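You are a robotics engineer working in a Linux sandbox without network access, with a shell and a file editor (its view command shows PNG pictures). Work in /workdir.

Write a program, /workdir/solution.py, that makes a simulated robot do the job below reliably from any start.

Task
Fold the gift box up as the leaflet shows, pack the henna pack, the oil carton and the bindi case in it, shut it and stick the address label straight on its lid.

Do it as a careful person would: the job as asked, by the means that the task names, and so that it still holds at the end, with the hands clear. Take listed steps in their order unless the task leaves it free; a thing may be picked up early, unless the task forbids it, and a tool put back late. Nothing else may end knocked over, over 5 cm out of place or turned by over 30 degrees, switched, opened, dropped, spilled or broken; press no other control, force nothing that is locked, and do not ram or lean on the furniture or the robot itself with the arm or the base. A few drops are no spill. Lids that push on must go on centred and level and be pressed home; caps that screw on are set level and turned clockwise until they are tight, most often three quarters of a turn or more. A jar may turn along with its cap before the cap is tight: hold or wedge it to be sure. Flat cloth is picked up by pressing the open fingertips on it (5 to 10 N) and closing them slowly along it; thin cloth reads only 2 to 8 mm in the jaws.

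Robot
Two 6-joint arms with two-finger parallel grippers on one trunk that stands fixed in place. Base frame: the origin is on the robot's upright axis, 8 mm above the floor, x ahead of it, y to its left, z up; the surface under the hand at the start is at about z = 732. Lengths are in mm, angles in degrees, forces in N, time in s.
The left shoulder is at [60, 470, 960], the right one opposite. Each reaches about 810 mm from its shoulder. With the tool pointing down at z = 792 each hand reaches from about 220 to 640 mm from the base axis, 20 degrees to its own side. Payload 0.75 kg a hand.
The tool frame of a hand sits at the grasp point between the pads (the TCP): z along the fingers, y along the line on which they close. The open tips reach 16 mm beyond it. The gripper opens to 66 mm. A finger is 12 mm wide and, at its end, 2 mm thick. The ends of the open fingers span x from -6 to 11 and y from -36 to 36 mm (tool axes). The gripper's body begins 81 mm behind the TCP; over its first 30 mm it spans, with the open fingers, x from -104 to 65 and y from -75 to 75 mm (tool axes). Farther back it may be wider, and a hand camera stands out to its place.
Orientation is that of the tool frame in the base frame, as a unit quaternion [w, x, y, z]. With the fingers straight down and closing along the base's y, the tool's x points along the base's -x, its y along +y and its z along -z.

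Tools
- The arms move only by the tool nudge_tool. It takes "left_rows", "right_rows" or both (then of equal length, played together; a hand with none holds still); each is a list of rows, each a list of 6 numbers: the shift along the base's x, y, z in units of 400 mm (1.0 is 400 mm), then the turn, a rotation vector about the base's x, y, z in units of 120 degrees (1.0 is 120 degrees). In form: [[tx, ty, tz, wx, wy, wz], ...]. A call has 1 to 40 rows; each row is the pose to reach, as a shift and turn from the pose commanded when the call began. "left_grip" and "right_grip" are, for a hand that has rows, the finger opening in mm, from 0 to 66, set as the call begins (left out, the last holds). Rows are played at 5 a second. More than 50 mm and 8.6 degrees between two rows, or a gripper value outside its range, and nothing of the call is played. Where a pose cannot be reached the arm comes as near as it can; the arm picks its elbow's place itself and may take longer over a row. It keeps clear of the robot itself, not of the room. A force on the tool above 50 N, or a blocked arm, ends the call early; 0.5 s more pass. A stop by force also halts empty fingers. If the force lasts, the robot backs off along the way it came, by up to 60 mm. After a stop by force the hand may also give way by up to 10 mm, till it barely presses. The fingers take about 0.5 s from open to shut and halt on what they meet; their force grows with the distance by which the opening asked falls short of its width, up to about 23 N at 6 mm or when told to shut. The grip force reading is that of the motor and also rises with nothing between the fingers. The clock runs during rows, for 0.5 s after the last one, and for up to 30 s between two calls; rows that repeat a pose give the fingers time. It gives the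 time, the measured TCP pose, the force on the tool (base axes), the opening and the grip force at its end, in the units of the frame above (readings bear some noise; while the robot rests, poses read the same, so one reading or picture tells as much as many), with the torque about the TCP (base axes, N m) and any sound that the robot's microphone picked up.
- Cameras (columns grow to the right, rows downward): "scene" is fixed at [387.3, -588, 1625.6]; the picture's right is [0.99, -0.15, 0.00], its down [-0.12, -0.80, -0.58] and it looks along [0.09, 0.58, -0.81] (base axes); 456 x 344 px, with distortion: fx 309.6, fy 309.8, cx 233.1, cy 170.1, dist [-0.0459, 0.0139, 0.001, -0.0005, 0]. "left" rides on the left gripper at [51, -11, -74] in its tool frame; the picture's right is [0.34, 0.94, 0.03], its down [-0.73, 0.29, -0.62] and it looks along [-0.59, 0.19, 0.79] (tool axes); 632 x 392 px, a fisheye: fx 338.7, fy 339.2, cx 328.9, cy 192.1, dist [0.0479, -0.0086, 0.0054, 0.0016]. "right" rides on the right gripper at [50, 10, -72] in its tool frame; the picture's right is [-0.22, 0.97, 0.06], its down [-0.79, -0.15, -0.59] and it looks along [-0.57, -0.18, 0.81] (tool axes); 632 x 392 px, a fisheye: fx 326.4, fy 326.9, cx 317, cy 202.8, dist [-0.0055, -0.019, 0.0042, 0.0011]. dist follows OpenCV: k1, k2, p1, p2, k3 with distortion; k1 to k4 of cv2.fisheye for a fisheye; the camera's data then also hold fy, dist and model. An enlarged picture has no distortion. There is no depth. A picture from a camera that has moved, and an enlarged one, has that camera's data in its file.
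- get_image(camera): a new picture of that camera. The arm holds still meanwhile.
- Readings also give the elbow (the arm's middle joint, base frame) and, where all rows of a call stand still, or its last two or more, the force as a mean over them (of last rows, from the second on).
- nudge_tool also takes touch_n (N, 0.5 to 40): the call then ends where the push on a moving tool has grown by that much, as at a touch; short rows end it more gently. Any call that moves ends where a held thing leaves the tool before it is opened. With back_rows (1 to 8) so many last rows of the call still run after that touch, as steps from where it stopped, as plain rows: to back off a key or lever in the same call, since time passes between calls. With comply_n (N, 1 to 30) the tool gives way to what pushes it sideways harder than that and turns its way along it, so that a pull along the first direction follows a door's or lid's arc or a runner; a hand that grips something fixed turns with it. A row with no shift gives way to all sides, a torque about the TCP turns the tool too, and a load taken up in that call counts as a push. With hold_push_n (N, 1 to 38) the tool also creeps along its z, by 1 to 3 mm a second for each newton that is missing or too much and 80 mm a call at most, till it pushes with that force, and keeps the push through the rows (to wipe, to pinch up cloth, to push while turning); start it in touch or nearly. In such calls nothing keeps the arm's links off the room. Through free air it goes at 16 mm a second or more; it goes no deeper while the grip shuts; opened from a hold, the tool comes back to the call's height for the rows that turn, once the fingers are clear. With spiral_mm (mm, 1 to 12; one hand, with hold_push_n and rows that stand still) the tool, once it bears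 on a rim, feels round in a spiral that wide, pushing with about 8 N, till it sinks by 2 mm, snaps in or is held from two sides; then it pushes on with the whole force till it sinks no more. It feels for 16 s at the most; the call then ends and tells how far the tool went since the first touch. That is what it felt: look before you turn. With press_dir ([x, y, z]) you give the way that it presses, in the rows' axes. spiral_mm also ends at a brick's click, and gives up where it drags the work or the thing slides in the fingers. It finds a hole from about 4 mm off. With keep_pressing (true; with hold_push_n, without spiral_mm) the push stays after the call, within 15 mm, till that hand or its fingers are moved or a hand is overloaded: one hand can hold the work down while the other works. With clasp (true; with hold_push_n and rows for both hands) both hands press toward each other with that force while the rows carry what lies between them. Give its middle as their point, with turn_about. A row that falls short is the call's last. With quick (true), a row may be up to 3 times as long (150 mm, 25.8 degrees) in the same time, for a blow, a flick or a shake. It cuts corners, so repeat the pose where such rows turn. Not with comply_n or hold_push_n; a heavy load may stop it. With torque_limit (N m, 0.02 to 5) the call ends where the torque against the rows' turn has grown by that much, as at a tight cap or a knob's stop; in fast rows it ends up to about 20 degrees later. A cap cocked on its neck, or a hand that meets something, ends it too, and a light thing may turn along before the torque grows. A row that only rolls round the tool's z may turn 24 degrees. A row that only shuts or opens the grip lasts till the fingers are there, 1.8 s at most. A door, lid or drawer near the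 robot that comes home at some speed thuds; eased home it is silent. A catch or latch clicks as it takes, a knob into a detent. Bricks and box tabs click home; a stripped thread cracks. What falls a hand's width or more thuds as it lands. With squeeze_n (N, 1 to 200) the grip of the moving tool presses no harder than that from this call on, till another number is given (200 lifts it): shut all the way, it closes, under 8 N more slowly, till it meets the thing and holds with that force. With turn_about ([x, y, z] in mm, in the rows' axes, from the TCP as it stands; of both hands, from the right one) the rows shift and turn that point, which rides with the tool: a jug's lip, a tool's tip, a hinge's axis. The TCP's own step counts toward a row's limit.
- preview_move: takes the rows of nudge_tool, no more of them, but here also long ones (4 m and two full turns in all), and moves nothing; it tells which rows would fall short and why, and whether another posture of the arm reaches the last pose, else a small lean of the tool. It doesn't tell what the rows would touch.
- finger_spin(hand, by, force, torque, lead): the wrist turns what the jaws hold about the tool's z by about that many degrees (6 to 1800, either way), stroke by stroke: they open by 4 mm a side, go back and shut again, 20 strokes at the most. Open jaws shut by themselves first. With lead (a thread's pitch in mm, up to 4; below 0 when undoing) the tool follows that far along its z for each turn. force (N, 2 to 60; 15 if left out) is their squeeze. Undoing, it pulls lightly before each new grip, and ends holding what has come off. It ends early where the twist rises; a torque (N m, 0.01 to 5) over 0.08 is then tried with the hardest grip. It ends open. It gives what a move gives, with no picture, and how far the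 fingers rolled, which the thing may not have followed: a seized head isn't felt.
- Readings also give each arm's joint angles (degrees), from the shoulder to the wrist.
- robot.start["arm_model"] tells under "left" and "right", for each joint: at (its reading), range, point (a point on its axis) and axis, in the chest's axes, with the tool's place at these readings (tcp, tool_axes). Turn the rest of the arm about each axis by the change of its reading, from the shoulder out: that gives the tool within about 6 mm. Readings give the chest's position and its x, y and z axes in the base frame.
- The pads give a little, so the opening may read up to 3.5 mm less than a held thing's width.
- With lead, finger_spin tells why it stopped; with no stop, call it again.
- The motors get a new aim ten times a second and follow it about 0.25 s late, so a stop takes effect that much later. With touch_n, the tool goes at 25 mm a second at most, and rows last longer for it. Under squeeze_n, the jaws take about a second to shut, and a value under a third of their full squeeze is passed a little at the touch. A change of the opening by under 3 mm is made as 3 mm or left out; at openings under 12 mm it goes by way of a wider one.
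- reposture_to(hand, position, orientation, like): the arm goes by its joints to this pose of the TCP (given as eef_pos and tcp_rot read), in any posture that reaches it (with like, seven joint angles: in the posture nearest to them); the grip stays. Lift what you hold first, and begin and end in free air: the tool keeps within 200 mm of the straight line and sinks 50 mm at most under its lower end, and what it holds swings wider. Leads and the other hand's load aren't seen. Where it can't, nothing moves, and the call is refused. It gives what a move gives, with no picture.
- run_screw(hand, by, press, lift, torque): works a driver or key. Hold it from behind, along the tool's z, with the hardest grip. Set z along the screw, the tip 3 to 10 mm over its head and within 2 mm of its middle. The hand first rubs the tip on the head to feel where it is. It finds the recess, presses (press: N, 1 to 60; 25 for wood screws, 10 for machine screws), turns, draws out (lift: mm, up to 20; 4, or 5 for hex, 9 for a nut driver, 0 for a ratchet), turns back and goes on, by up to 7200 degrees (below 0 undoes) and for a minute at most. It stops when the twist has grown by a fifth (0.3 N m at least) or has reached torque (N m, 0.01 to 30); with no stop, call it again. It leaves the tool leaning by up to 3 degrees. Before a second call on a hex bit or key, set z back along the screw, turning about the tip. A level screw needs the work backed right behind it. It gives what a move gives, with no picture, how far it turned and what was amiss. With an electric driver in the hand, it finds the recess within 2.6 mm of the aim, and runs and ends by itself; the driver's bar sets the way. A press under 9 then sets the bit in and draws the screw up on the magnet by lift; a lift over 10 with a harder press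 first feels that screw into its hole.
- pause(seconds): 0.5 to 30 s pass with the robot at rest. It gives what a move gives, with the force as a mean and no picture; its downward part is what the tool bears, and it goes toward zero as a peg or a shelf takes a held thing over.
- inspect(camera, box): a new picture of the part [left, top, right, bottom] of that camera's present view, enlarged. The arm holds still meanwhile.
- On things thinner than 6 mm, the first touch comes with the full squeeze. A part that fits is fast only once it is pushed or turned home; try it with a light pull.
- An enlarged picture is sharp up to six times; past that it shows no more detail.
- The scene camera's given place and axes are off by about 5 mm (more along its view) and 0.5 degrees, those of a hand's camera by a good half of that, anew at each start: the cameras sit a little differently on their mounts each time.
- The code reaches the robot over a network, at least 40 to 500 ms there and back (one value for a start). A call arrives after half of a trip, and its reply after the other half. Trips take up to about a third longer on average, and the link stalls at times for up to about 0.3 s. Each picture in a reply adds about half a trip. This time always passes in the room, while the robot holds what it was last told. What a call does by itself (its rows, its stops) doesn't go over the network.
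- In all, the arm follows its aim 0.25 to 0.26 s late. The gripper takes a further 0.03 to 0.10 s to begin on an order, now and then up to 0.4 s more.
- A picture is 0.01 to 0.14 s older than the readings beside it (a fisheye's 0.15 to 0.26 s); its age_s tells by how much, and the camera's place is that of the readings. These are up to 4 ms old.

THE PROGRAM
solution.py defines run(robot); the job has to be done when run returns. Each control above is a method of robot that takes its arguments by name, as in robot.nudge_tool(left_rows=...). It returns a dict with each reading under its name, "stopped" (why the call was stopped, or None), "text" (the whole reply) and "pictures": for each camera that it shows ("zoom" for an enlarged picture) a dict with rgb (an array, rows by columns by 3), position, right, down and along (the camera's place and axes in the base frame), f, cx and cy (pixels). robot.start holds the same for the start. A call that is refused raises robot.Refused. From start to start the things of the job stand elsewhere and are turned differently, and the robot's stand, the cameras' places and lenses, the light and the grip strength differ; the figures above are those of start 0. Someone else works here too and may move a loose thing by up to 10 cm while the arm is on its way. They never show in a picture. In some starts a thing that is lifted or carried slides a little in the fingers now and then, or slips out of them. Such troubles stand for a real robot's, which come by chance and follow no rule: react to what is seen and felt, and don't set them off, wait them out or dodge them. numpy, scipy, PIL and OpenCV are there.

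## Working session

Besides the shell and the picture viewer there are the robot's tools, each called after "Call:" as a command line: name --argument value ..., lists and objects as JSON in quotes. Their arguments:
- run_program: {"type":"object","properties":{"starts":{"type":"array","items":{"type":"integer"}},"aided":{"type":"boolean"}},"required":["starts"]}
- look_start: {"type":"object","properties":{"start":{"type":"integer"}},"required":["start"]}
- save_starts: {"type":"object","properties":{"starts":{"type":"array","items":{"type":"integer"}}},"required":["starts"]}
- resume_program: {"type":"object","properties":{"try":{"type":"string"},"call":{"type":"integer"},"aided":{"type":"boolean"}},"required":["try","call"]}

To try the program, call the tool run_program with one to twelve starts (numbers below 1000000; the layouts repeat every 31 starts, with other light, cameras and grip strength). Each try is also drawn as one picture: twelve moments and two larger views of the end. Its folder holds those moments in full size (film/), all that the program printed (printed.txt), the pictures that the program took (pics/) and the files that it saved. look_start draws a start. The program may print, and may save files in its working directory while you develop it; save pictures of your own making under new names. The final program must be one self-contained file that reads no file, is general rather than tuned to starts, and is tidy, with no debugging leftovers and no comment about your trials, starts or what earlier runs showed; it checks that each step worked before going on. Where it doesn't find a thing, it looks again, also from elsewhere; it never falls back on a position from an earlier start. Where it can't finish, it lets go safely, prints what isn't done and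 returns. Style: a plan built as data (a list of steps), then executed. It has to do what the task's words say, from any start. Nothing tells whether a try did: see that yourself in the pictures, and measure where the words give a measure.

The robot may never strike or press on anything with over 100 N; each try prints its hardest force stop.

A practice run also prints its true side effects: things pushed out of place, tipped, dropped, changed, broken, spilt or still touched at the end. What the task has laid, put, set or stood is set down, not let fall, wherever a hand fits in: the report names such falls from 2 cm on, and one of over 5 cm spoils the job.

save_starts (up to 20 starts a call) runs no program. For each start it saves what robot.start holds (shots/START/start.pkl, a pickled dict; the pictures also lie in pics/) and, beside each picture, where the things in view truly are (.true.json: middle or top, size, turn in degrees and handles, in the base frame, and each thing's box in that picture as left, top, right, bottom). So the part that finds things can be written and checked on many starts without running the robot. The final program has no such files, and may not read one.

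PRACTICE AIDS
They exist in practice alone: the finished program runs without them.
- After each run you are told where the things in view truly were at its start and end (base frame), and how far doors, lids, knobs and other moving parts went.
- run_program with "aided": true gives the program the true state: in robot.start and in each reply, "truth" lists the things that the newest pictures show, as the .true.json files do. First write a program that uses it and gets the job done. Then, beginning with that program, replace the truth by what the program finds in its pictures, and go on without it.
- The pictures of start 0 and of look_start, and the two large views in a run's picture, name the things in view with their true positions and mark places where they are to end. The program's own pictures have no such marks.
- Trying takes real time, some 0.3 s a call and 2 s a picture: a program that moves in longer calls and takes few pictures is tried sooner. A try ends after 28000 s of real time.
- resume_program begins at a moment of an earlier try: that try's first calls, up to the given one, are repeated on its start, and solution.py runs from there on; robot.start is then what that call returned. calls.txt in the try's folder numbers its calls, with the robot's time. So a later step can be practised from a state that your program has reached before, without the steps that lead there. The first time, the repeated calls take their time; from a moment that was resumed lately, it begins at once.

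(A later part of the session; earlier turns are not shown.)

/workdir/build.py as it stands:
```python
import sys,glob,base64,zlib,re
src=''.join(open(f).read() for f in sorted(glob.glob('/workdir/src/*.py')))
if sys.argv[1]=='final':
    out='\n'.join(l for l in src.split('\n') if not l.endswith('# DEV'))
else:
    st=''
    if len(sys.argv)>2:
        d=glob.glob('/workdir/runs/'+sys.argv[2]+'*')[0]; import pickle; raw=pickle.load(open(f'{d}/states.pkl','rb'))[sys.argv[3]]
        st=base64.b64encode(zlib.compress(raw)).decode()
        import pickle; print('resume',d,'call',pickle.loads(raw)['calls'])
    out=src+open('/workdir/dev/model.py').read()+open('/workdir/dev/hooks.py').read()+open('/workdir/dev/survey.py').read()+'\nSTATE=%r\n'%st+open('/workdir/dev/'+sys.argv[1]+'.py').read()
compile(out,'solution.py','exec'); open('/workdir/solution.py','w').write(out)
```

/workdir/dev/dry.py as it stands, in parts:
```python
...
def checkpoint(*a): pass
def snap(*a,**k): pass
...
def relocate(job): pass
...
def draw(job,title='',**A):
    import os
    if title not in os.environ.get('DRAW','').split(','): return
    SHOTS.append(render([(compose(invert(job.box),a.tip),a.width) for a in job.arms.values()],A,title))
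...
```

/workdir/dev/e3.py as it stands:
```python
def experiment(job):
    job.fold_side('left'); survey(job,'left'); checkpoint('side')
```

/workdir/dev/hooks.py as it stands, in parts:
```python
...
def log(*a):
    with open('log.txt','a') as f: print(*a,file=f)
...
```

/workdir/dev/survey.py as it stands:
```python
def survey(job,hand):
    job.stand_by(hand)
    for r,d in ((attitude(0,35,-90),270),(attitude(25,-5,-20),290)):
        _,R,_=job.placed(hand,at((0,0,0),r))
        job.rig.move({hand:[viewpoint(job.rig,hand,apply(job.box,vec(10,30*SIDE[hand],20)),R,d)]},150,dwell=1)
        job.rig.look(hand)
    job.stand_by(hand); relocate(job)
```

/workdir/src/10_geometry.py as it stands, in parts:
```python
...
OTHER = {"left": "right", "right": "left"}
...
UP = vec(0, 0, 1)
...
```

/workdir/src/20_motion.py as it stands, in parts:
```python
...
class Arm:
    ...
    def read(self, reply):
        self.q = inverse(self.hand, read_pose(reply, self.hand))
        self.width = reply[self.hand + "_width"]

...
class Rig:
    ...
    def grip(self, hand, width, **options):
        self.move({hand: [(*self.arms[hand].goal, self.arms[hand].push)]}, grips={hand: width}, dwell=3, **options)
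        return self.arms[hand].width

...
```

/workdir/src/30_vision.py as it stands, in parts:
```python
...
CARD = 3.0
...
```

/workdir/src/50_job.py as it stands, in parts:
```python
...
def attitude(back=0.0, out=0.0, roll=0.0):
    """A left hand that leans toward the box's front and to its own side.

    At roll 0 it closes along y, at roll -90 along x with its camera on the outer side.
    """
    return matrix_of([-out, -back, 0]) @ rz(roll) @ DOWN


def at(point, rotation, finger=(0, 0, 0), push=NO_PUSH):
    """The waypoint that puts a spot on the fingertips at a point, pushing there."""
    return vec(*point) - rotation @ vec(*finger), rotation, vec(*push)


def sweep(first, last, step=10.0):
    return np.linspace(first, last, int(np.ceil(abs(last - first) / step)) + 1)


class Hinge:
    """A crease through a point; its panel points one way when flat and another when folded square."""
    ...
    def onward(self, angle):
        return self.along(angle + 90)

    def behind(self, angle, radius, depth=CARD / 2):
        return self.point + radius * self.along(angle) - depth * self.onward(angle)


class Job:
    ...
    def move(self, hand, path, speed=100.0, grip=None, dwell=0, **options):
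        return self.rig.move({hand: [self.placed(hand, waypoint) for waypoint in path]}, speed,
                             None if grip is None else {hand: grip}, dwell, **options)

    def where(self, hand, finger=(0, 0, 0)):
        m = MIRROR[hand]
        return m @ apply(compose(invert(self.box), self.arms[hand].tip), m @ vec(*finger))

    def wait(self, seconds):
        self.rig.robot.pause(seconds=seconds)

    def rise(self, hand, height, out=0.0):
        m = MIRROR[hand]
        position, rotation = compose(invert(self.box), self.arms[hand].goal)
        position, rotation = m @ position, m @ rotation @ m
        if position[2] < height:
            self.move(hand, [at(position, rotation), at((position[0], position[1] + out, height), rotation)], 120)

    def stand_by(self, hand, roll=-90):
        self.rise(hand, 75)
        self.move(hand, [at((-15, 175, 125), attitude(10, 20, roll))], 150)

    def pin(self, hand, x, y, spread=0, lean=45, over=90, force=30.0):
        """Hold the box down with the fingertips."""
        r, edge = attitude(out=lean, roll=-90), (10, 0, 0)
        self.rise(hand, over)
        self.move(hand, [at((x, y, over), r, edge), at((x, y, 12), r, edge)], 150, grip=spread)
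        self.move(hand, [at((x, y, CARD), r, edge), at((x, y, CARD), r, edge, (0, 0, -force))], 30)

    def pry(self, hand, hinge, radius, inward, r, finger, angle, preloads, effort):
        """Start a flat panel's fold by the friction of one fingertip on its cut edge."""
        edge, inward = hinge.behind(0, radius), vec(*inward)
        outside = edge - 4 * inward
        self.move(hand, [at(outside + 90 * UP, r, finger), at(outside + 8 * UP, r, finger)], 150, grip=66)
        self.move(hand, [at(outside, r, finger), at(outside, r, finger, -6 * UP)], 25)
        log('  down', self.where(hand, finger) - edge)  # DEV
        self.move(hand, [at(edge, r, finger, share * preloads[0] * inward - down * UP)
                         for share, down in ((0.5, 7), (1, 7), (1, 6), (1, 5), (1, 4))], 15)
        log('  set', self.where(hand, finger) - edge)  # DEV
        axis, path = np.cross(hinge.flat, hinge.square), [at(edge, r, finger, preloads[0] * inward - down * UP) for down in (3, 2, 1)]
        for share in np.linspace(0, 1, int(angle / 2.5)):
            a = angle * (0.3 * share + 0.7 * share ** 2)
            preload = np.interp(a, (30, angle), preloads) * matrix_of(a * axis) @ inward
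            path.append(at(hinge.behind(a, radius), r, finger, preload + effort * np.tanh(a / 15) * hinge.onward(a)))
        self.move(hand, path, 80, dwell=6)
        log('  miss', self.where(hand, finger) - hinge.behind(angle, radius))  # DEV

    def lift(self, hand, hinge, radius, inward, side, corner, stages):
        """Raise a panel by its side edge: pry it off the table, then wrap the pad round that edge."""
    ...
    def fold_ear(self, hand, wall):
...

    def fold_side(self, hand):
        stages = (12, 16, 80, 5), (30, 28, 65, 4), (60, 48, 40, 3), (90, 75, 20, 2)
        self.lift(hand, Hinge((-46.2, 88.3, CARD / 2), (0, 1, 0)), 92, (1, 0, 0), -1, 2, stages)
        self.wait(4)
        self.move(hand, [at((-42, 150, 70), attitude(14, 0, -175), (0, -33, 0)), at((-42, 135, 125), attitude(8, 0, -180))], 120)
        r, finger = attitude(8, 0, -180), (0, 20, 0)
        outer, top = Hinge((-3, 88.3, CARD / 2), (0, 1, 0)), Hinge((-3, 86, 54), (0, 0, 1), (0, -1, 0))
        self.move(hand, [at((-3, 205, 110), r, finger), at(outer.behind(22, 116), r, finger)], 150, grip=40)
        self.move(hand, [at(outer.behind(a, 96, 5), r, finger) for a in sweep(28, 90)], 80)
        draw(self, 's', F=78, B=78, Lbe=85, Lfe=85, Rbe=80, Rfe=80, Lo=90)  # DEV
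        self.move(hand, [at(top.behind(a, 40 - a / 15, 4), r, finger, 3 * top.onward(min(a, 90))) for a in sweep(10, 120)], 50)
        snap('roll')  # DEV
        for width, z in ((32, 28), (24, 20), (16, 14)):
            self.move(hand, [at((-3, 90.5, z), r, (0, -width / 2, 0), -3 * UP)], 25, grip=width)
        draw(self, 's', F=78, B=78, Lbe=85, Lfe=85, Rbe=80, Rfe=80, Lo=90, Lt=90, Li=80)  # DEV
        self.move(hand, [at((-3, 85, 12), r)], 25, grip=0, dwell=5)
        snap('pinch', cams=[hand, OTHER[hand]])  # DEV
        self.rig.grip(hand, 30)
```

View /workdir/runs/027_start1/s01.png

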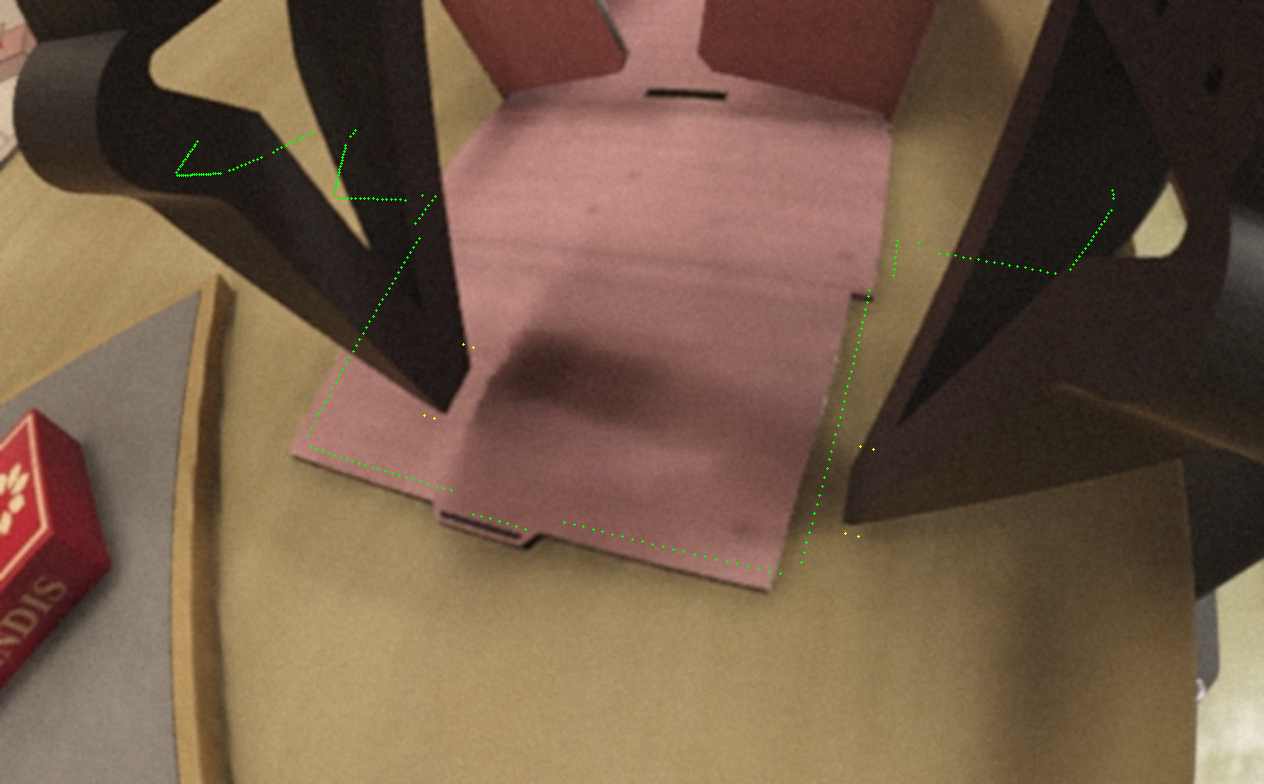

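```bash
cd /workdir && python3 - <<'E'
s=open('src/50_job.py').read()
a=s.index("        log('  down'"); b=s.index("        axis, path = np.cross")
s=s[:a]+'''        edge[2] = self.where(hand, finger)[2]
        self.move(hand, [at(edge, r, finger, preloads[0] / 2 * inward - 6 * UP)], 15)
        for _ in range(4):
            self.move(hand, [at(edge, r, finger, preloads[0] * inward - down * UP) for down in (6, 5, 4, 3)], 15)
            given = (self.where(hand, finger) - edge) @ inward
            log('  set', self.where(hand, finger) - edge)  # DEV
            if given < 0.5:
                break
            edge = edge + (given + 0.5) * inward
        hinge.point += edge - hinge.behind(0, radius)
'''+s[b:]
s=s.replace("for down in (3, 2, 1)]","for down in (2, 1)]")
open('src/50_job.py','w').write(s)
E
python3 build.py e3 025 ears
```

```text
resume /workdir/runs/025_start1 call 107
```

Call:
resume_program --try "025_start1" --call 107 --aided true

```text
start 1: the program ran to its end; ended at 332 s after 29 calls; force stops 0; side effects: bk box is still touched; picture: runs/028_start1/film.png
truly, at the start (base frame, mm): gift box middle [384.0, 35.0, 745.0], turned -93.0 degrees; henna pack middle [612.0, 349.0, 759.0], turned 135.0 degrees; gift box inside top [388.0, 34.0, 746.0], turned -93.0 degrees; oil carton middle [575.0, 295.0, 761.0], turned 101.0 degrees; bindi case middle [511.0, 272.0, 759.0], turned 57.0 degrees; address label middle [411.0, -401.0, 818.0], turned -70.0 degrees; gift box left inner wall middle [394.0, 208.0, 745.0], turned to -0.0 degrees (shut 90.0, open 0.0); gift box left wall top middle [392.0, 179.0, 745.0], turned to -0.0 degrees (shut 90.0, open 0.0); gift box left outer wall middle [390.0, 149.0,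 745.0], turned to -0.0 degrees (shut 90.0, open 0.0); gift box left front ear middle [313.0, 146.0, 745.0], turned to -0.0 degrees (shut 90.0, open 0.0); gift box right front ear middle [301.0, -68.0, 745.0], turned to -0.0 degrees (shut 90.0, open 0.0); gift box left back ear middle [466.0, 137.0, 745.0], turned to 0.0 degrees (shut 90.0, open 0.0); gift box right outer wall middle [377.0, -80.0, 745.0], turned to -0.0 degrees (shut 90.0, open 0.0); gift box right wall top middle [376.0, -110.0, 745.0], turned to -0.0 degrees (shut 90.0, open 0.0); gift box front wall middle [306.0, 39.0, 745.0], turned to 0.0 degrees (shut 90.0, open 0.0); gift box right inner wall middle [374.0, -139.0, 745.0], turned to -0.0 degrees (shut 90.0, open 0.0)
truly, at the end (base frame, mm): gift box middle [386.0, 33.0, 745.0], turned -97.0 degrees; henna pack middle [612.0, 349.0, 759.0], turned 135.0 degrees; gift box inside top [390.0, 32.0, 746.0], turned -97.0 degrees; oil carton middle [575.0, 295.0, 761.0], turned 101.0 degrees; bindi case middle [511.0, 272.0, 759.0], turned 57.0 degrees; address label middle [411.0, -401.0, 818.0], turned -70.0 degrees; gift box right outer wall middle [373.0, -81.0, 745.0], turned to 0.1 degrees (shut 90.0, open 0.0); gift box right front ear middle [317.0, -67.0, 769.0], turned to -1.4 degrees (shut 90.0, open 0.0); gift box front wall middle [329.0, 39.0, 770.0], turned to 77.0 degrees (shut 90.0, open 0.0); gift box right back ear middle [432.0, -80.0, 769.0], turned to -0.9 degrees (shut 90.0, open 0.0); gift box right wall top middle [370.0, -111.0, 745.0], turned to -0.5 degrees (shut 90.0, open 0.0); gift box back wall middle [444.0, 26.0, 770.0], turned to 75.0 degrees (shut 90.0, open 0.0); gift box left wall top middle [400.0, 154.0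, 790.0], turned to 28.3 degrees (shut 90.0, open 0.0); gift box left inner wall middle [398.0, 133.0, 807.0], turned to 66.8 degrees (shut 90.0, open 0.0); gift box right inner wall middle [366.0, -140.0, 745.0], turned to 0.4 degrees (shut 90.0, open 0.0); gift box right lid wing middle [454.0, -71.0, 845.0], turned to -10.0 degrees (shut 90.0, open 0.0)
truly, parts that move: gift box left inner wall turns from 90 (shut) to 0 (open) degrees: -0 at the start, -0.2 to 115.8 on the way, 66.8 at the end; gift box left wall top turns from 90 (shut) to 0 (open) degrees: -0 at the start, -0 to 57.3 on the way, 28.3 at the end; gift box left outer wall turns from 90 (shut) to 0 (open) degrees: -0 at the start, -0 to 92.2 on the way, 58.3 at the end; gift box left front ear turns from 90 (shut) to 0 (open) degrees: -0 at the start, -0 to 99.1 on the way, 85.3 at the end; gift box right front ear turns from 90 (shut) to 0 (open) degrees: -0 at the start, -1.5 to -0 on the way, -1.4 at the end; gift box left back ear turns from 90 (shut) to 0 (open) degrees: 0 at the start, 0 to 101 on the way, 79.6 at the end; gift box right outer wall turns from 90 (shut) to 0 (open) degrees: -0 at the start, -0 to 0.1 on the way, 0.1 at the end; gift box right wall top turns from 90 (shut) to 0 (open) degrees: -0 at the start, -0.5 to -0 on the way, -0.5 at the end
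END box[386, 33, 745] y-7 t0 F=77 B=75 lid=3? Lfe=85? Lbe=80? Lo=58? Lt=28 Li=67 Rfe=-1 Rw=-10
```

```bash
cd /workdir && COLS=3 ./L 028 110 210
```

```text
runs/028_start1
09:44
#108 L [-18 178 13] e[-0.5 0.7 -1 ] F[2 -1 2] w66 | box[385,33,745] y-5 t0 F=77 B=75 lid=3 Lfe=85 Lbe=79 Rfe=-1 Rw=-10  
#109 L [-18 178 5] e[-0.3 1.2 1.1] F[-0 2 13] w66 |   
#110 L [-14 178 6] e[-4.2 0.5 -0.5] F[-11 4 15] w66 |   
#111 L [-14 178 6] e[3.8 1.1 1.7] F[-4 0 -2] w66 | y-6  
  set [3.82 1.27 1.63]
#112 L [-9 178 6] e[-0.1 1.2 -0.1] F[-6 1 -3] w66 |   
  set [-0.16  1.37  0.12]
#113 L [-9 160 63] e[8.1 -2.2 5.5] F[-1 0 -3] w66 | box[386,33,745] B=74 Lo=10 Lt=1  
  miss [ 8.2  -2.48  4.8 ]
#114 L [-15 175 17] e[-0.4 1.1 -1.2] F[1 0 2] w66 |   
#115 L [-7 175 17] e[0.4 -0.4 0.4] F[-9 4 2] w66 | Lo=9  
#116 L [-31 59 82] e[3.7 1.3 -0.1] F[-3 5 0] w66 | Lfe=89 Lo=88 Lt=5 Li=3  
#118 L [-42 135 125] e[-0.2 -1.1 0.9] F[-1 0 -3] w66 | Lfe=85 Lt=1 Li=1  
#119 L [-3 216 44] e[-1.2 0.1 -1.5] F[2 0 1] w40 | Lo=48  
#120 L [-3 113 97] e[-0.4 2 -1.6] F[-5 4 1] w40 | Lfe=89 Lo=89 Lt=5 Li=4  
#121 L [-3 76 41] e[-0.6 -0 -0.4] F[0 -0 5] w40 | F=76 Lfe=99 Lbe=101 Lo=92 Lt=57 Li=68  
  snap 1 roll box[386, 33, 745] y-6 t0 F=76 B=74? lid=3? Lfe=99 Lbe=101 Lo=92 Lt=57 Li=68 Rfe=-1 Rw=-10?
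#123 L [-3 75 28] e[-1.1 1.2 0.1] F[-2 3 6] w32 | Lfe=91 Lbe=92 Lo=89 Lt=53 Li=92  
#124 L [-3 79 20] e[-0.6 0 6.7] F[-6 5 18] w25 | y-7 Lo=90 Lt=47 Li=106  
#125 L [-3 83 14] e[-0.3 -1.5 11.9] F[-7 6 26] w20 | Lfe=89 Lbe=89 Lt=45 Li=114  
#126 L [-3 85 12] e[-0.4 -3.5 13.9] F[-2 -1 12] w18 | F=77 Lt=46 Li=116  
  snap 3 pinch box[386, 33, 745] y-7 t0 F=77 B=74? lid=3? Lfe=89 Lbe=89 Lo=90 Lt=46 Li=116 Rfe=-1 Rw=-10?
#129 L [-3 85 12] e[-0.8 -4.6 14.7] F[1 -1 1] w30 | Lo=89 Lt=41 Li=110  
#130 L [-3 85 75] e[1.1 0.2 0.1] F[-1 -0 -2] w30 | Lfe=85 Lbe=80 Lo=58 Lt=29 Li=71  
#131 L [-15 175 125] e[-0.2 -0.3 1.2] F[5 -2 -1] w30 | B=75 Lt=28 Li=67  
#132 L [-5 161 123] e[-0.3 -0.6 -1.6] F[-5 0 0] w30 |   
#134 L [-118 19 156] e[-0.1 0.4 -0.6] F[-2 5 -1] w30 |   
#136 L [-15 175 125] e[1 0.6 -2.3] F[-4 1 0] w30 |   
  relocate [386.35  34.05 744.69] -6.6
== checkpoint side call 136 t 332 cpu 1 box[386, 33, 745] y-7 t0 F=77 B=75 lid=3? Lfe=85? Lbe=80? Lo=58? Lt=28 Li=67 Rfe=-1 Rw=-10
```

View /workdir/pics/m.png

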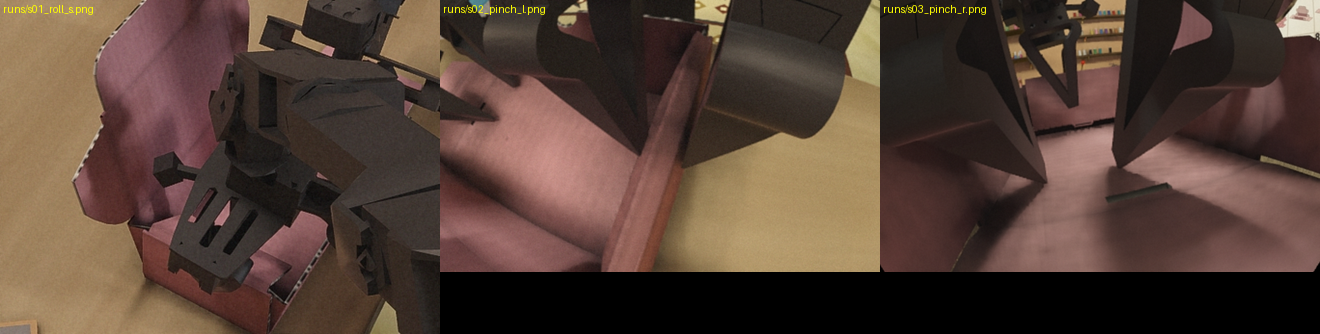

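```bash
cd /workdir && cat > dev/e4.py <<'E'
def experiment(job):
    h='right'
    job.rise(h,80); r=attitude(0,35,-90)
    F=Hinge((-51.6,55,1.5),(-1,0,0)); B=Hinge((51.6,58,1.5),(1,0,0))
    def front():
        job.move(h,[at((-90,55,90),r),at(F.behind(48,52),r)],120,grip=0)
        for a in (84,88,92,97): job.move(h,[at(F.behind(a,42,6),r,push=4*F.onward(a))],50)
        job.move(h,[at(F.behind(55,50),r),at((-90,90,100),r)],100)
    def back():
        job.move(h,[at((-20,170,150),r),at((130,150,160),r),at(B.behind(58,160),r)],150)
        for a in (85,90,95,100,105): job.move(h,[at(B.behind(a,160,10),r,push=1.3*B.onward(a))],80)
        job.move(h,[at(B.behind(58,160),r),at((130,150,160),r),at((-20,170,150),r)],150)
    front(); back(); front()
    job.rig.grip('left',40)
E
python3 dev/dry.py e4 028 126; python3 build.py e4 028 126
```

```text
resume /workdir/runs/028_start1 call 126
```

Call:
resume_program --try "028_start1" --call 126 --aided true

```text
start 1: the program ran to its end; ended at 349 s after 21 calls; force stops 0; side effects: bk box left inner is still touched; picture: runs/029_start1/film.png
truly, at the start (base frame, mm): gift box middle [384.0, 35.0, 745.0], turned -93.0 degrees; henna pack middle [612.0, 349.0, 759.0], turned 135.0 degrees; gift box inside top [388.0, 34.0, 746.0], turned -93.0 degrees; oil carton middle [575.0, 295.0, 761.0], turned 101.0 degrees; bindi case middle [511.0, 272.0, 759.0], turned 57.0 degrees; address label middle [411.0, -401.0, 818.0], turned -70.0 degrees; gift box left inner wall middle [394.0, 208.0, 745.0], turned to -0.0 degrees (shut 90.0, open 0.0); gift box left wall top middle [392.0, 179.0, 745.0], turned to -0.0 degrees (shut 90.0, open 0.0); gift box left outer wall middle [390.0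, 149.0, 745.0], turned to -0.0 degrees (shut 90.0, open 0.0); gift box left front ear middle [313.0, 146.0, 745.0], turned to -0.0 degrees (shut 90.0, open 0.0); gift box right front ear middle [301.0, -68.0, 745.0], turned to -0.0 degrees (shut 90.0, open 0.0); gift box left back ear middle [466.0, 137.0, 745.0], turned to 0.0 degrees (shut 90.0, open 0.0); gift box right outer wall middle [377.0, -80.0, 745.0], turned to -0.0 degrees (shut 90.0, open 0.0); gift box right wall top middle [376.0, -110.0, 745.0], turned to -0.0 degrees (shut 90.0, open 0.0); gift box front wall middle [306.0, 39.0, 745.0], turned to 0.0 degrees (shut 90.0, open 0.0); gift box right inner wall middle [374.0, -139.0, 745.0], turned to -0.0 degrees (shut 90.0, open 0.0)
truly, at the end (base frame, mm): gift box middle [399.0, 33.0, 745.0], turned -94.0 degrees; henna pack middle [612.0, 349.0, 759.0], turned 135.0 degrees; gift box inside top [403.0, 33.0, 746.0], turned -94.0 degrees; oil carton middle [575.0, 295.0, 761.0], turned 101.0 degrees; bindi case middle [511.0, 272.0, 759.0], turned 57.0 degrees; address label middle [411.0, -401.0, 818.0], turned -70.0 degrees; gift box left inner wall middle [403.0, 106.0, 780.0], turned to 106.2 degrees (shut 90.0, open 0.0); gift box left outer wall middle [404.0, 122.0, 771.0], turned to 88.4 degrees (shut 90.0, open 0.0); gift box left front ear middle [370.0, 121.0, 773.0], turned to 89.1 degrees (shut 90.0, open 0.0); gift box left wall top middle [404.0, 121.0, 800.0], turned to 46.4 degrees (shut 90.0, open 0.0); gift box left back ear middle [438.0, 116.0, 773.0], turned to 89.1 degrees (shut 90.0, open 0.0); gift box front wall middle [343.0, 37.0, 770.0], turned to 80.1 degrees (shut 90.0, open 0.0); gift box left lid wing middle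 [465.0, 126.0, 847.0], turned to -1.1 degrees (shut 90.0, open 0.0); gift box right front ear middle [336.0, -70.0, 769.0], turned to -1.4 degrees (shut 90.0, open 0.0); gift box back wall middle [455.0, 30.0, 771.0], turned to 80.1 degrees (shut 90.0, open 0.0); gift box lid middle [459.0, 30.0, 847.0], turned to 10.3 degrees (shut 90.0, open 0.0)
truly, parts that move: gift box left inner wall turns from 90 (shut) to 0 (open) degrees: -0 at the start, -0.2 to 123.6 on the way, 106.2 at the end; gift box left wall top turns from 90 (shut) to 0 (open) degrees: -0 at the start, -0 to 59 on the way, 46.4 at the end; gift box left outer wall turns from 90 (shut) to 0 (open) degrees: -0 at the start, -0 to 92.2 on the way, 88.4 at the end; gift box left front ear turns from 90 (shut) to 0 (open) degrees: -0 at the start, -0 to 99.1 on the way, 89.1 at the end; gift box right front ear turns from 90 (shut) to 0 (open) degrees: -0 at the start, -1.5 to -0 on the way, -1.4 at the end; gift box left back ear turns from 90 (shut) to 0 (open) degrees: 0 at the start, 0 to 101 on the way, 89.1 at the end; gift box right outer wall turns from 90 (shut) to 0 (open) degrees: -0 at the start, -0 to 0.1 on the way, 0.1 at the end; gift box right wall top turns from 90 (shut) to 0 (open) degrees: -0 at the start, -0.5 to -0 on the way, -0.5 at the end
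END box[399, 33, 745] y-4 t0 F=80 B=80 lid=10 flap=1? Lfe=89 Lbe=89 Lo=88 Lt=46 Li=106 Lw=-1 Rfe=-1 Rw=-10?
```

```bash
cd /workdir && COLS=3 ./L 029 110 250
```

```text
runs/029_start1
09:48
#127 R [-11 -47 80] e[-2 0.2 -1.4] F[1 1 -3] w30 | box[386,33,745] y-7 t0 F=77 B=74 lid=3 Lfe=89 Lbe=90 Lo=90 Lt=46 Li=117 Rfe=-1 Rw=-10  
#128 R [-88 -55 39] e[-0.3 -0.7 -2.3] F[0 0 2] w0 | box[387,32,745] B=76  
#129 R [-62 -55 43] e[5 -0.5 1.2] F[-4 -2 3] w0 | box[396,31,745] y-4 F=78 B=77 Lfe=90 Lt=48 Li=124  
#130 R [-59 -55 43] e[3.2 -0.7 0.2] F[-7 -5 3] w0 | box[397,32,745] Lt=49 Li=123  
#131 R [-56 -55 44] e[1.9 -0.9 -0.3] F[-6 -6 3] w0 | y-3 Lt=51  
#132 R [-52 -55 44] e[-0.7 -0.8 -0.6] F[-8 -7 5] w0 | box[398,32,745] B=78 Lt=52  
#133 R [-90 -90 100] e[0.9 1.4 1 ] F[3 4 -2] w0 | F=79 Lt=53  
#134 R [138 -58 136] e[-1.6 0.2 0.9] F[-6 -6 -0] w0 | box[398,31,747] t2 Lt=57 Li=122  
#135 R [76 -58 160] e[4.5 -3.2 -4.1] F[8 5 -3] w0 | box[396,30,749] y-5 t3 lid=13 Lt=58 Li=121  
#136 R [62 -58 161] e[5.9 -5 -3.6] F[8 4 -2] w0 | box[395,30,750] y-6 lid=17  
#137 R [48 -58 162] e[7.3 -5.4 -1.9] F[7 5 -2] w0 | box[394,29,750] t4 F=80 lid=22 Lt=59  
#138 R [34 -58 161] e[10.9 -6.2 0.1] F[8 4 0] w0 | box[392,28,750] y-7 t3 lid=25 flap=1 Lw=-3  
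#139 R [20 -58 159] e[15.8 -8.9 1.3] F[9 2 0] w0 | box[389,27,750] y-9 lid=27 Li=120 Lw=-9  
#140 R [-20 -170 150] e[1.8 0.5 0.8] F[4 3 -0] w0 | box[392,29,748] y-7 t2 B=80 lid=10 Lt=58 Li=121 Lw=-1  
#141 R [-88 -55 39] e[-0.5 0 -0.9] F[1 1 2] w0 | box[392,29,747]  
#142 R [-62 -55 43] e[5.2 -0.7 0.3] F[-5 -4 2] w0 | box[397,30,746] y-4 t1 Lt=59  
#143 R [-59 -55 43] e[3.5 -0.4 -0.2] F[-5 -6 2] w0 | box[397,31,746]  
#144 R [-56 -55 44] e[1.1 -0.6 -0.1] F[-7 -5 2] w0 | box[398,31,746]  
#145 R [-52 -55 44] e[-0.6 -0.3 -0.9] F[-7 -6 3] w0 | box[399,31,746] y-3  
#146 R [-90 -90 100] e[0.2 0.3 0.2] F[3 5 -3] w0 | box[399,32,746] Li=120  
#147 L [-3 85 12] e[5 0.3 11.3] F[0 0 2] w40 | box[399,33,745] y-4 t0 Lfe=89 Lbe=89 Lo=88 Lt=46 Li=106  
```

```bash
cd /workdir
python3 - <<'E'
s=open('src/50_job.py').read()
a=s.index("        self.move(hand, [at(edge, r, finger, preloads[0] / 2"); b=s.index("            given =")
s=s[:a]+'''        for _ in range(4):
            self.move(hand, [at(edge, r, finger, share * preloads[0] * inward - down * UP)
                             for share, down in ((0, 6), (0.5, 7), (1, 6), (1, 5), (1, 4), (1, 3))], 15)
'''+s[b:]
s=s[:s.index("    def fold_side")]+'''    def raise_side(self, hand):
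        stages = (10, 16, 80, 5), (30, 28, 65, 4), (60, 48, 40, 3), (90, 75, 20, 2)
        self.lift(hand, Hinge((-46.2, 88.3, CARD / 2), (0, 1, 0)), 92, (1, 0, 0), -1, 2, stages)
        self.wait(4)
        r, finger = attitude(8, 0, -180), (0, 10, 0)
        self.move(hand, [at((-42, 150, 70), attitude(14, 0, -175), (0, -33, 0)), at((-42, 135, 125), r)], 120)
        outer, top = Hinge((-3, 88.3, CARD / 2), (0, 1, 0)), Hinge((-3, 86, 56), (0, 0, 1), (0, -1, 0))
        self.move(hand, [at((-3, 185, 110), r, finger), at(outer.behind(32, 114), r, finger)], 150, grip=20)
        self.move(hand, [at(outer.behind(a, 98, 5), r, finger) for a in sweep(38, 90)]
                  + [at(top.behind(a, 40, 3), r, finger, 2 * top.onward(min(a, 90))) for a in sweep(10, 125)], 70)
        self.wait(4)
        self.move(hand, [at((-3, 60, 70), r, finger), at((-3, 100, 125), r, finger)], 100)

    def square_walls(self, hand):
        """Draw the front and back walls upright by pressing on their ears."""
        r, finger = attitude(0, 62, -90), (13, 0, -20)
        self.rise(hand, 80)
        self.move(hand, [at((-15, 110, 85), r, finger), at((0, 88, 66), r, finger)], 120, grip=52)
        self.move(hand, [at((0, 88, 53), r, finger), at((0, 88, 52), r, finger, -8 * UP)], 25)
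        snap('ears', cams=[hand])  # DEV
        for width, z, force in ((44, 50, 14), (36, 48, 18), (28, 46, 20)):
            self.move(hand, [at((0, 87, z), r, finger, -force * UP)], 25, grip=width, dwell=1)
        snap('ears', cams=[hand, 'scene'])  # DEV

    def lock_side(self, hand):
        r, top = attitude(14, 0, -180), Hinge((-3, 84, 55), (0, 0, 1), (0, -1, 0))
        self.move(hand, [at((-3, 110, 115), r, (0, 21, 0))], 100, grip=42)
        self.move(hand, [at((-3, 75, 85), r, (0, 21, 0))] + [at(top.behind(a, 39, 2), r, (0, 21, 0), -2 * UP) for a in sweep(75, 120)], 50)
        for width, z in ((36, 27), (29, 21), (21, 18), (13, 16)):
            self.move(hand, [at((-3, 90.5, z), r, (0, -width / 2, 0), -2 * UP)], 25, grip=width)
        draw(self, 's', F=90, B=90, Lbe=85, Lfe=85, Rbe=80, Rfe=80, Ro=90, Rt=90, Ri=80)  # DEV
        self.move(hand, [at((-3, 85, 16), r)], 25, grip=0, dwell=5)
        snap('pinch', cams=[hand, OTHER[hand]])  # DEV
        self.rig.grip(hand, 30)
'''
open('src/50_job.py','w').write(s)
open('dev/e3.py','w').write('''def experiment(job):
    job.stand_by('right'); job.pin('left',-12,36,30,25); relocate(job)
    job.fold_ear('right','back'); job.fold_ear('right','front'); survey(job,'right'); checkpoint('ears2')
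    job.raise_side('right'); checkpoint('raised')
    job.square_walls('left'); job.angles.update(front=90,back=90); checkpoint('squared')
    job.lock_side('right'); survey(job,'right'); checkpoint('side')
''')
E
DRAW=s python3 dev/dry.py e3 025 ears; python3 build.py e3 025 ears
```

```text
  _m/fold_ear R card -2 rail right wing 10
  _m/fold_ear R wide -246 cam 4; card -1 rail right wing 0
  _m/lift/raise_side R hands -16 mount/fin-1 19
  _m/raise_side R hands -10 mount/fin-1 0
  _m/raise_side R hands -21 mount/rail 21
  _m/raise_side R hands -20 mount/rail 1
  _m/rise/square_walls L hands 5 mount/rail 9
resume /workdir/runs/025_start1 call 107
```

```bash
cd /workdir && python3 - <<'E'
s=open('src/50_job.py').read()
s=s.replace("over=90, force=30.0):","over=90, force=30.0, roll=-90):").replace("r, edge = attitude(out=lean, roll=-90), (10, 0, 0)","r, edge = attitude(out=lean, roll=roll), (10 if roll < 0 else -5, 0, 0)")
s=s.replace("(60, 48, 40, 3), (90, 75, 20, 2)","(60, 42, 38, 3), (88, 50, 16, 3)")
a=s.index("        r, finger = attitude(8, 0, -180), (0, 10, 0)"); b=s.index("    def square_walls")
s=s[:a]+'''        r, finger = attitude(5, 10, -90), (-2, 0, 0)
        self.move(hand, [at((-52, 135, 78), attitude(12, 0, -135), (0, -33, 0)), at((-40, 135, 130), attitude(8, 0, -130))], 120)
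        outer, top = Hinge((-12, 88.3, CARD / 2), (0, 1, 0)), Hinge((-12, 86, 56), (0, 0, 1), (0, -1, 0))
        self.move(hand, [at((-12, 190, 115), r, finger), at(outer.behind(32, 117), r, finger)], 150, grip=0)
        self.move(hand, [at(outer.behind(a, 98, 6), r, finger) for a in sweep(38, 90)]
                  + [at(top.behind(a, 38, 4), attitude(0, min(32, 10 + a / 3), -90), finger, 2 * top.onward(min(a, 90))) for a in sweep(10, 120)], 70)
        self.wait(4)
        self.move(hand, [at((-12, 62, 75), attitude(0, 32, -90)), at((-12, 105, 125), attitude(0, 20, -90))], 100)

'''+s[b:]
open('src/50_job.py','w').write(s)
e=open('dev/e3.py').read().replace("job.pin('left',-12,36,30,25)","job.move('left',[at((-15,175,125),attitude(0,10,0)),at((-15,175,125),attitude(0,10,90))],150); job.pin('left',-12,38,30,18,roll=90)")
e=e.replace("job.square_walls('left')","job.stand_by('left',90); job.move('left',[at((-15,175,125),attitude(0,10,0))],150); job.stand_by('left'); job.square_walls('left')")
open('dev/e3.py','w').write(e)
E
python3 dev/dry.py e3 025 ears; python3 build.py e3 025 ears
```

```text
  _m/fold_ear R card -2 rail right wing 10
  _m/fold_ear R wide -246 cam 4; card -1 rail right wing 0
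  _m/lift/raise_side R hands 3 cam/fin-1 17
resume /workdir/runs/025_start1 call 107
```

Call:
resume_program --try "025_start1" --call 107 --aided true

```text
start 1: the program ran to its end; ended at 421 s after 62 calls; force stops 0; side effects: bk box left front ear is still touched; bk box left back ear is still touched; picture: runs/030_start1/film.png
truly, at the start (base frame, mm): gift box middle [384.0, 35.0, 745.0], turned -93.0 degrees; henna pack middle [612.0, 349.0, 759.0], turned 135.0 degrees; gift box inside top [388.0, 34.0, 746.0], turned -93.0 degrees; oil carton middle [575.0, 295.0, 761.0], turned 101.0 degrees; bindi case middle [511.0, 272.0, 759.0], turned 57.0 degrees; address label middle [411.0, -401.0, 818.0], turned -70.0 degrees; gift box left inner wall middle [394.0, 208.0, 745.0], turned to -0.0 degrees (shut 90.0, open 0.0); gift box left wall top middle [392.0, 179.0, 745.0], turned to -0.0 degrees (shut 90.0, open 0.0); gift box left outer wall middle [390.0, 149.0, 745.0], turned to -0.0 degrees (shut 90.0, open 0.0); gift box left front ear middle [313.0, 146.0, 745.0], turned to -0.0 degrees (shut 90.0, open 0.0); gift box right front ear middle [301.0, -68.0, 745.0], turned to -0.0 degrees (shut 90.0, open 0.0); gift box left back ear middle [466.0, 137.0, 745.0], turned to 0.0 degrees (shut 90.0, open 0.0); gift box right outer wall middle [377.0, -80.0, 745.0], turned to -0.0 degrees (shut 90.0, open 0.0); gift box right wall top middle [376.0, -110.0, 745.0], turned to -0.0 degrees (shut 90.0, open 0.0); gift box front wall middle [306.0, 39.0, 745.0], turned to 0.0 degrees (shut 90.0, open 0.0); gift box right inner wall middle [374.0, -139.0, 745.0], turned to -0.0 degrees (shut 90.0, open 0.0)
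truly, at the end (base frame, mm): gift box middle [385.0, 33.0, 745.0], turned -95.0 degrees; henna pack middle [612.0, 349.0, 759.0], turned 135.0 degrees; gift box inside top [389.0, 33.0, 746.0], turned -95.0 degrees; oil carton middle [575.0, 295.0, 761.0], turned 101.0 degrees; bindi case middle [511.0, 272.0, 759.0], turned 57.0 degrees; gift box left front ear middle [365.0, 123.0, 769.0], turned to 81.2 degrees (shut 90.0, open 0.0); gift box left back ear middle [423.0, 124.0, 769.0], turned to 66.7 degrees (shut 90.0, open 0.0); gift box left outer wall middle [395.0, 147.0, 745.0], turned to 0.2 degrees (shut 90.0, open 0.0); gift box left lid wing middle [439.0, 125.0, 848.0], turned to 0.0 degrees (shut 90.0, open 0.0); gift box left wall top middle [398.0, 177.0, 745.0], turned to 0.0 degrees (shut 90.0, open 0.0); gift box back wall middle [435.0, 28.0, 771.0], turned to 92.0 degrees (shut 90.0, open 0.0); gift box front wall middle [335.0, 37.0, 771.0], turned to 92.5 degrees (shut 90.0, open 0.0); gift box right inner wall middle [375.0, -83.0, 812.0], turned to 43.7 degrees (shut 90.0, open 0.0); gift box lid middle [431.0, 29.0, 847.0], turned to 2.3 degrees (shut 90.0, open 0.0); gift box left inner wall middle [400.0, 206.0, 745.0], turned to -0.0 degrees (shut 90.0, open 0.0); gift box right wall top middle [374.0, -93.0, 786.0], turned to 26.1 degrees (shut 90.0, open 0.0)
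truly, parts that move: gift box left inner wall turns from 90 (shut) to 0 (open) degrees: -0 at the start, -0 to -0 on the way, -0 at the end; gift box left wall top turns from 90 (shut) to 0 (open) degrees: -0 at the start, -0 to -0 on the way, 0 at the end; gift box left outer wall turns from 90 (shut) to 0 (open) degrees: -0 at the start, -0 to 0.2 on the way, 0.2 at the end; gift box left front ear turns from 90 (shut) to 0 (open) degrees: -0 at the start, -0 to 85.9 on the way, 81.2 at the end; gift box right front ear turns from 90 (shut) to 0 (open) degrees: -0 at the start, -1.5 to 147.7 on the way, 87.9 at the end; gift box left back ear turns from 90 (shut) to 0 (open) degrees: 0 at the start, 0 to 79.1 on the way, 66.7 at the end; gift box right outer wall turns from 90 (shut) to 0 (open) degrees: -0 at the start, -0 to 87.8 on the way, 49.7 at the end; gift box right wall top turns from 90 (shut) to 0 (open) degrees: -0 at the start, -0.5 to 57.8 on the way, 26.1 at the end
END box[385, 33, 745] y-5 t0 F=92 B=92 lid=2 Lfe=81 Lbe=67 Rfe=88? Rbe=88? Ro=50? Rt=26? Ri=44 Rw=-10?
```

```bash
cd /workdir && COLS=3 ./L 030 110 250
```

```text
runs/030_start1
09:55
#108 R [-11 -47 75] e[0.4 1.2 0.3] F[1 3 -4] w30 | box[385,33,745] y-5 t0 F=77 B=75 lid=3 Lfe=85 Lbe=79 Rfe=-1 Rw=-10  
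#109 R [-15 -175 125] e[1.4 -0.1 0.6] F[4 4 -2] w30 |   
#110 L [-15 175 125] e[0.1 -0.5 -2.1] F[-3 0 -1] w0 |   
#111 L [-12 33 14] e[-1.3 0.1 -1.3] F[1 -0 1] w30 |   
#112 L [-12 33 5] e[-1.7 0.9 -0.2] F[1 -0 30] w30 | B=74  
  relocate [384.8   33.19 744.69] -5.6
#113 R [81 -116 15] e[-0.4 -0.4 0.2] F[-4 -3 1] w0 |   
#114 R [35 -62 24] e[1.9 -0.2 -0.2] F[-4 -2 2] w0 | B=73 Rbe=135  
#116 R [29 -150 85] e[0.7 1.3 0.2] F[3 4 -2] w0 | B=72 Rbe=77  
#117 R [-80 -116 16] e[0 -1 -0.2] F[-2 -4 2] w0 |   
#118 R [-34 -62 23] e[-1.6 -0 -1 ] F[1 -0 2] w0 | F=75 Rfe=147  
#120 R [-28 -150 85] e[0.4 0.6 0.3] F[3 3 -2] w0 | F=74 Rfe=84  
#121 R [-15 -175 125] e[0.7 0.1 1 ] F[3 3 -1] w0 |   
#122 R [-23 -170 111] e[-0.4 -0.3 -2 ] F[0 1 2] w0 |   
#124 R [-135 -7 142] e[0.1 0.3 0.3] F[-0 -8 -1] w0 |   
#126 R [-15 -175 125] e[-0.2 0.6 1.1] F[2 4 -1] w0 |   
  relocate [385.05  33.08 744.69] -5.6
== checkpoint ears2 call 126 t 320 cpu 0 box[385, 33, 745] y-5 t0 F=74 B=72 lid=3 Lfe=85 Lbe=79 Rfe=84 Rbe=77 Rw=-10?
#127 R [-18 -178 13] e[1.1 -0.8 0.1] F[1 0 1] w66 |   
#128 R [-18 -178 5] e[1.1 -0.9 0.2] F[1 0 11] w65 |   
#129 R [-14 -178 5] e[4.1 -1.6 -0 ] F[-3 0 -2] w66 |   
  set [ 4.11  1.6  -0.17]
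#130 R [-9 -178 5] e[-0.2 -1.3 -0.3] F[-8 -3 -2] w66 |   
  set [-0.25  1.46 -0.11]
#131 R [-9 -160 62] e[9.4 -0.5 4.7] F[0 -1 -3] w66 | box[386,33,745] Ro=9  
  miss [9.47 0.42 4.26]
#132 R [-14 -175 13] e[0.2 -0.1 -0.6] F[1 1 3] w66 |   
#133 R [-6 -175 13] e[1.2 -0.4 0 ] F[-9 -6 2] w66 |   
#134 R [-19 -68 81] e[6.6 -2.1 0.9] F[-4 -8 0] w66 GAP 4 cam/fin-1 | Rfe=88 Rbe=88 Ro=85 Rt=5 Ri=4  
#136 R [-40 -135 130] e[0.9 0.1 0.4] F[3 6 -0] w66 | Rfe=84 Rt=1 Ri=1  
#137 R [-12 -190 62] e[-0.3 -0.2 -0.8] F[1 1 2] w0 | Ro=46  
#138 R [-12 -53 39] e[-1.3 3.4 2.5] F[0 4 5] w0 | Rfe=89 Ro=87 Rt=58 Ri=76  
#140 R [-12 -105 125] e[0.6 1 -0.7] F[0 -1 -2] w0 | Rfe=84 Rbe=89 Ro=88 Rt=29 Ri=48  
== checkpoint raised call 140 t 363 cpu 0 box[386, 33, 745] y-5 t0 F=74 B=72 lid=3? Lfe=85 Lbe=79 Rfe=84 Rbe=89? Ro=88? Rt=29 Ri=48 Rw=-10
#141 L [-12 33 75] e[-0.8 -0.7 -0.8] F[0 1 -2] w30 |   
#142 L [-15 175 125] e[0.4 -1.5 1.1] F[5 -3 -1] w30 | Rbe=77 Ro=50  
#143 L [-15 175 125] e[0.3 0.2 -1.8] F[-4 3 -0] w30 |   
#144 L [-15 175 125] e[-0 -1.3 1.2] F[4 -3 -1] w30 |   
#145 L [-0 64 68] e[-0.4 0.1 -0.4] F[-3 1 2] w52 |   
#146 L [-0 64 54] e[2.2 0.1 1.9] F[3 -0 13] w51 | F=76 Lfe=86  
  snap 1 ears box[386, 33, 745] y-5 t0 F=76 B=72 lid=3? Lfe=86 Lbe=79 Rfe=84? Rbe=77? Ro=50? Rt=29 Ri=48 Rw=-10
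#148 L [-0 63 52] e[2.4 1.3 2.7] F[1 1 19] w44 | F=81 B=73 Lfe=85  
#149 L [-0 63 50] e[2.2 1.8 3 ] F[3 0 22] w35 | F=86 B=76 Lfe=84 Lbe=78  
#150 L [-0 63 48] e[2.1 2.2 2.7] F[1 1 27] w26 | box[385,33,745] F=91 B=80  
  snap 3 ears box[385, 33, 745] y-5 t0 F=91 B=80 lid=3? Lfe=84 Lbe=78 Rfe=84? Rbe=77? Ro=50? Rt=29 Ri=48 Rw=-10
== checkpoint squared call 152 t 386 cpu 1 box[385, 33, 745] y-5 t0 F=91 B=80 lid=3? Lfe=84 Lbe=78 Rfe=84? Rbe=77? Ro=50? Rt=29 Ri=48 Rw=-10
#153 R [-3 -131 115] e[0.9 -0.1 0.7] F[3 5 -1] w42 | Lbe=77  
#154 R [-3 -70 37] e[0.1 11.2 20 ] F[-3 3 21] w42 | Lfe=83 Rfe=88 Rbe=101 Ro=58 Rt=45 Ri=73  
#155 R [-3 -73 27] e[-0.2 18.1 29.8] F[-3 4 28] w36 | F=92 Lbe=74 Rbe=120 Ro=66 Ri=72  
#156 R [-3 -76 21] e[-0.1 23.5 34.6] F[-3 6 32] w28 | Lfe=82 Lbe=70 Rfe=89 Rbe=138 Ro=72 Rt=47 Ri=70  
#157 R [-3 -80 18] e[-0 24.9 37.1] F[0 9 18] w20 | Lbe=68 Rbe=143 Ro=74 Ri=69  
#158 R [-3 -84 16] e[0.2 25.4 38.5] F[-1 7 22] w13 | Rbe=144  
#159 R [-3 -85 16] e[0.5 21.8 37.5] F[-2 1 19] w0 | Lbe=67 Rbe=146 Ro=76  
  snap 5 pinch box[385, 33, 745] y-5 t0 F=92? B=80? lid=3? Lfe=82 Lbe=67 Rfe=89 Rbe=145 Ro=76 Rt=47 Ri=69 Rw=-10
#162 R [-3 -85 16] e[0.3 27.3 39.8] F[-0 7 19] w29 | Rfe=88 Rbe=116 Ro=66 Rt=46 Ri=74  
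#163 R [-3 -85 75] e[0.9 0.2 0.7] F[0 0 -3] w30 | Rbe=88 Ro=50 Rt=31 Ri=51  
#164 R [-15 -175 125] e[0.2 1 0.5] F[3 4 -1] w30 | B=92 lid=2 Lfe=81 Ri=44  
#165 R [-23 -170 111] e[0.5 0.3 -1.7] F[1 2 3] w30 | Rt=26  
#167 R [-135 -7 142] e[0.4 0.4 0.1] F[-0 -9 -1] w30 |   
#169 R [-15 -175 125] e[0.6 0.4 1 ] F[2 4 -2] w30 |   
  relocate [385.06  32.36 744.69] -4.9
== checkpoint side call 169 t 421 cpu 1 box[385, 33, 745] y-5 t0 F=92 B=92 lid=2 Lfe=81 Lbe=67 Rfe=88? Rbe=88? Ro=50? Rt=26? Ri=44 Rw=-10?
```

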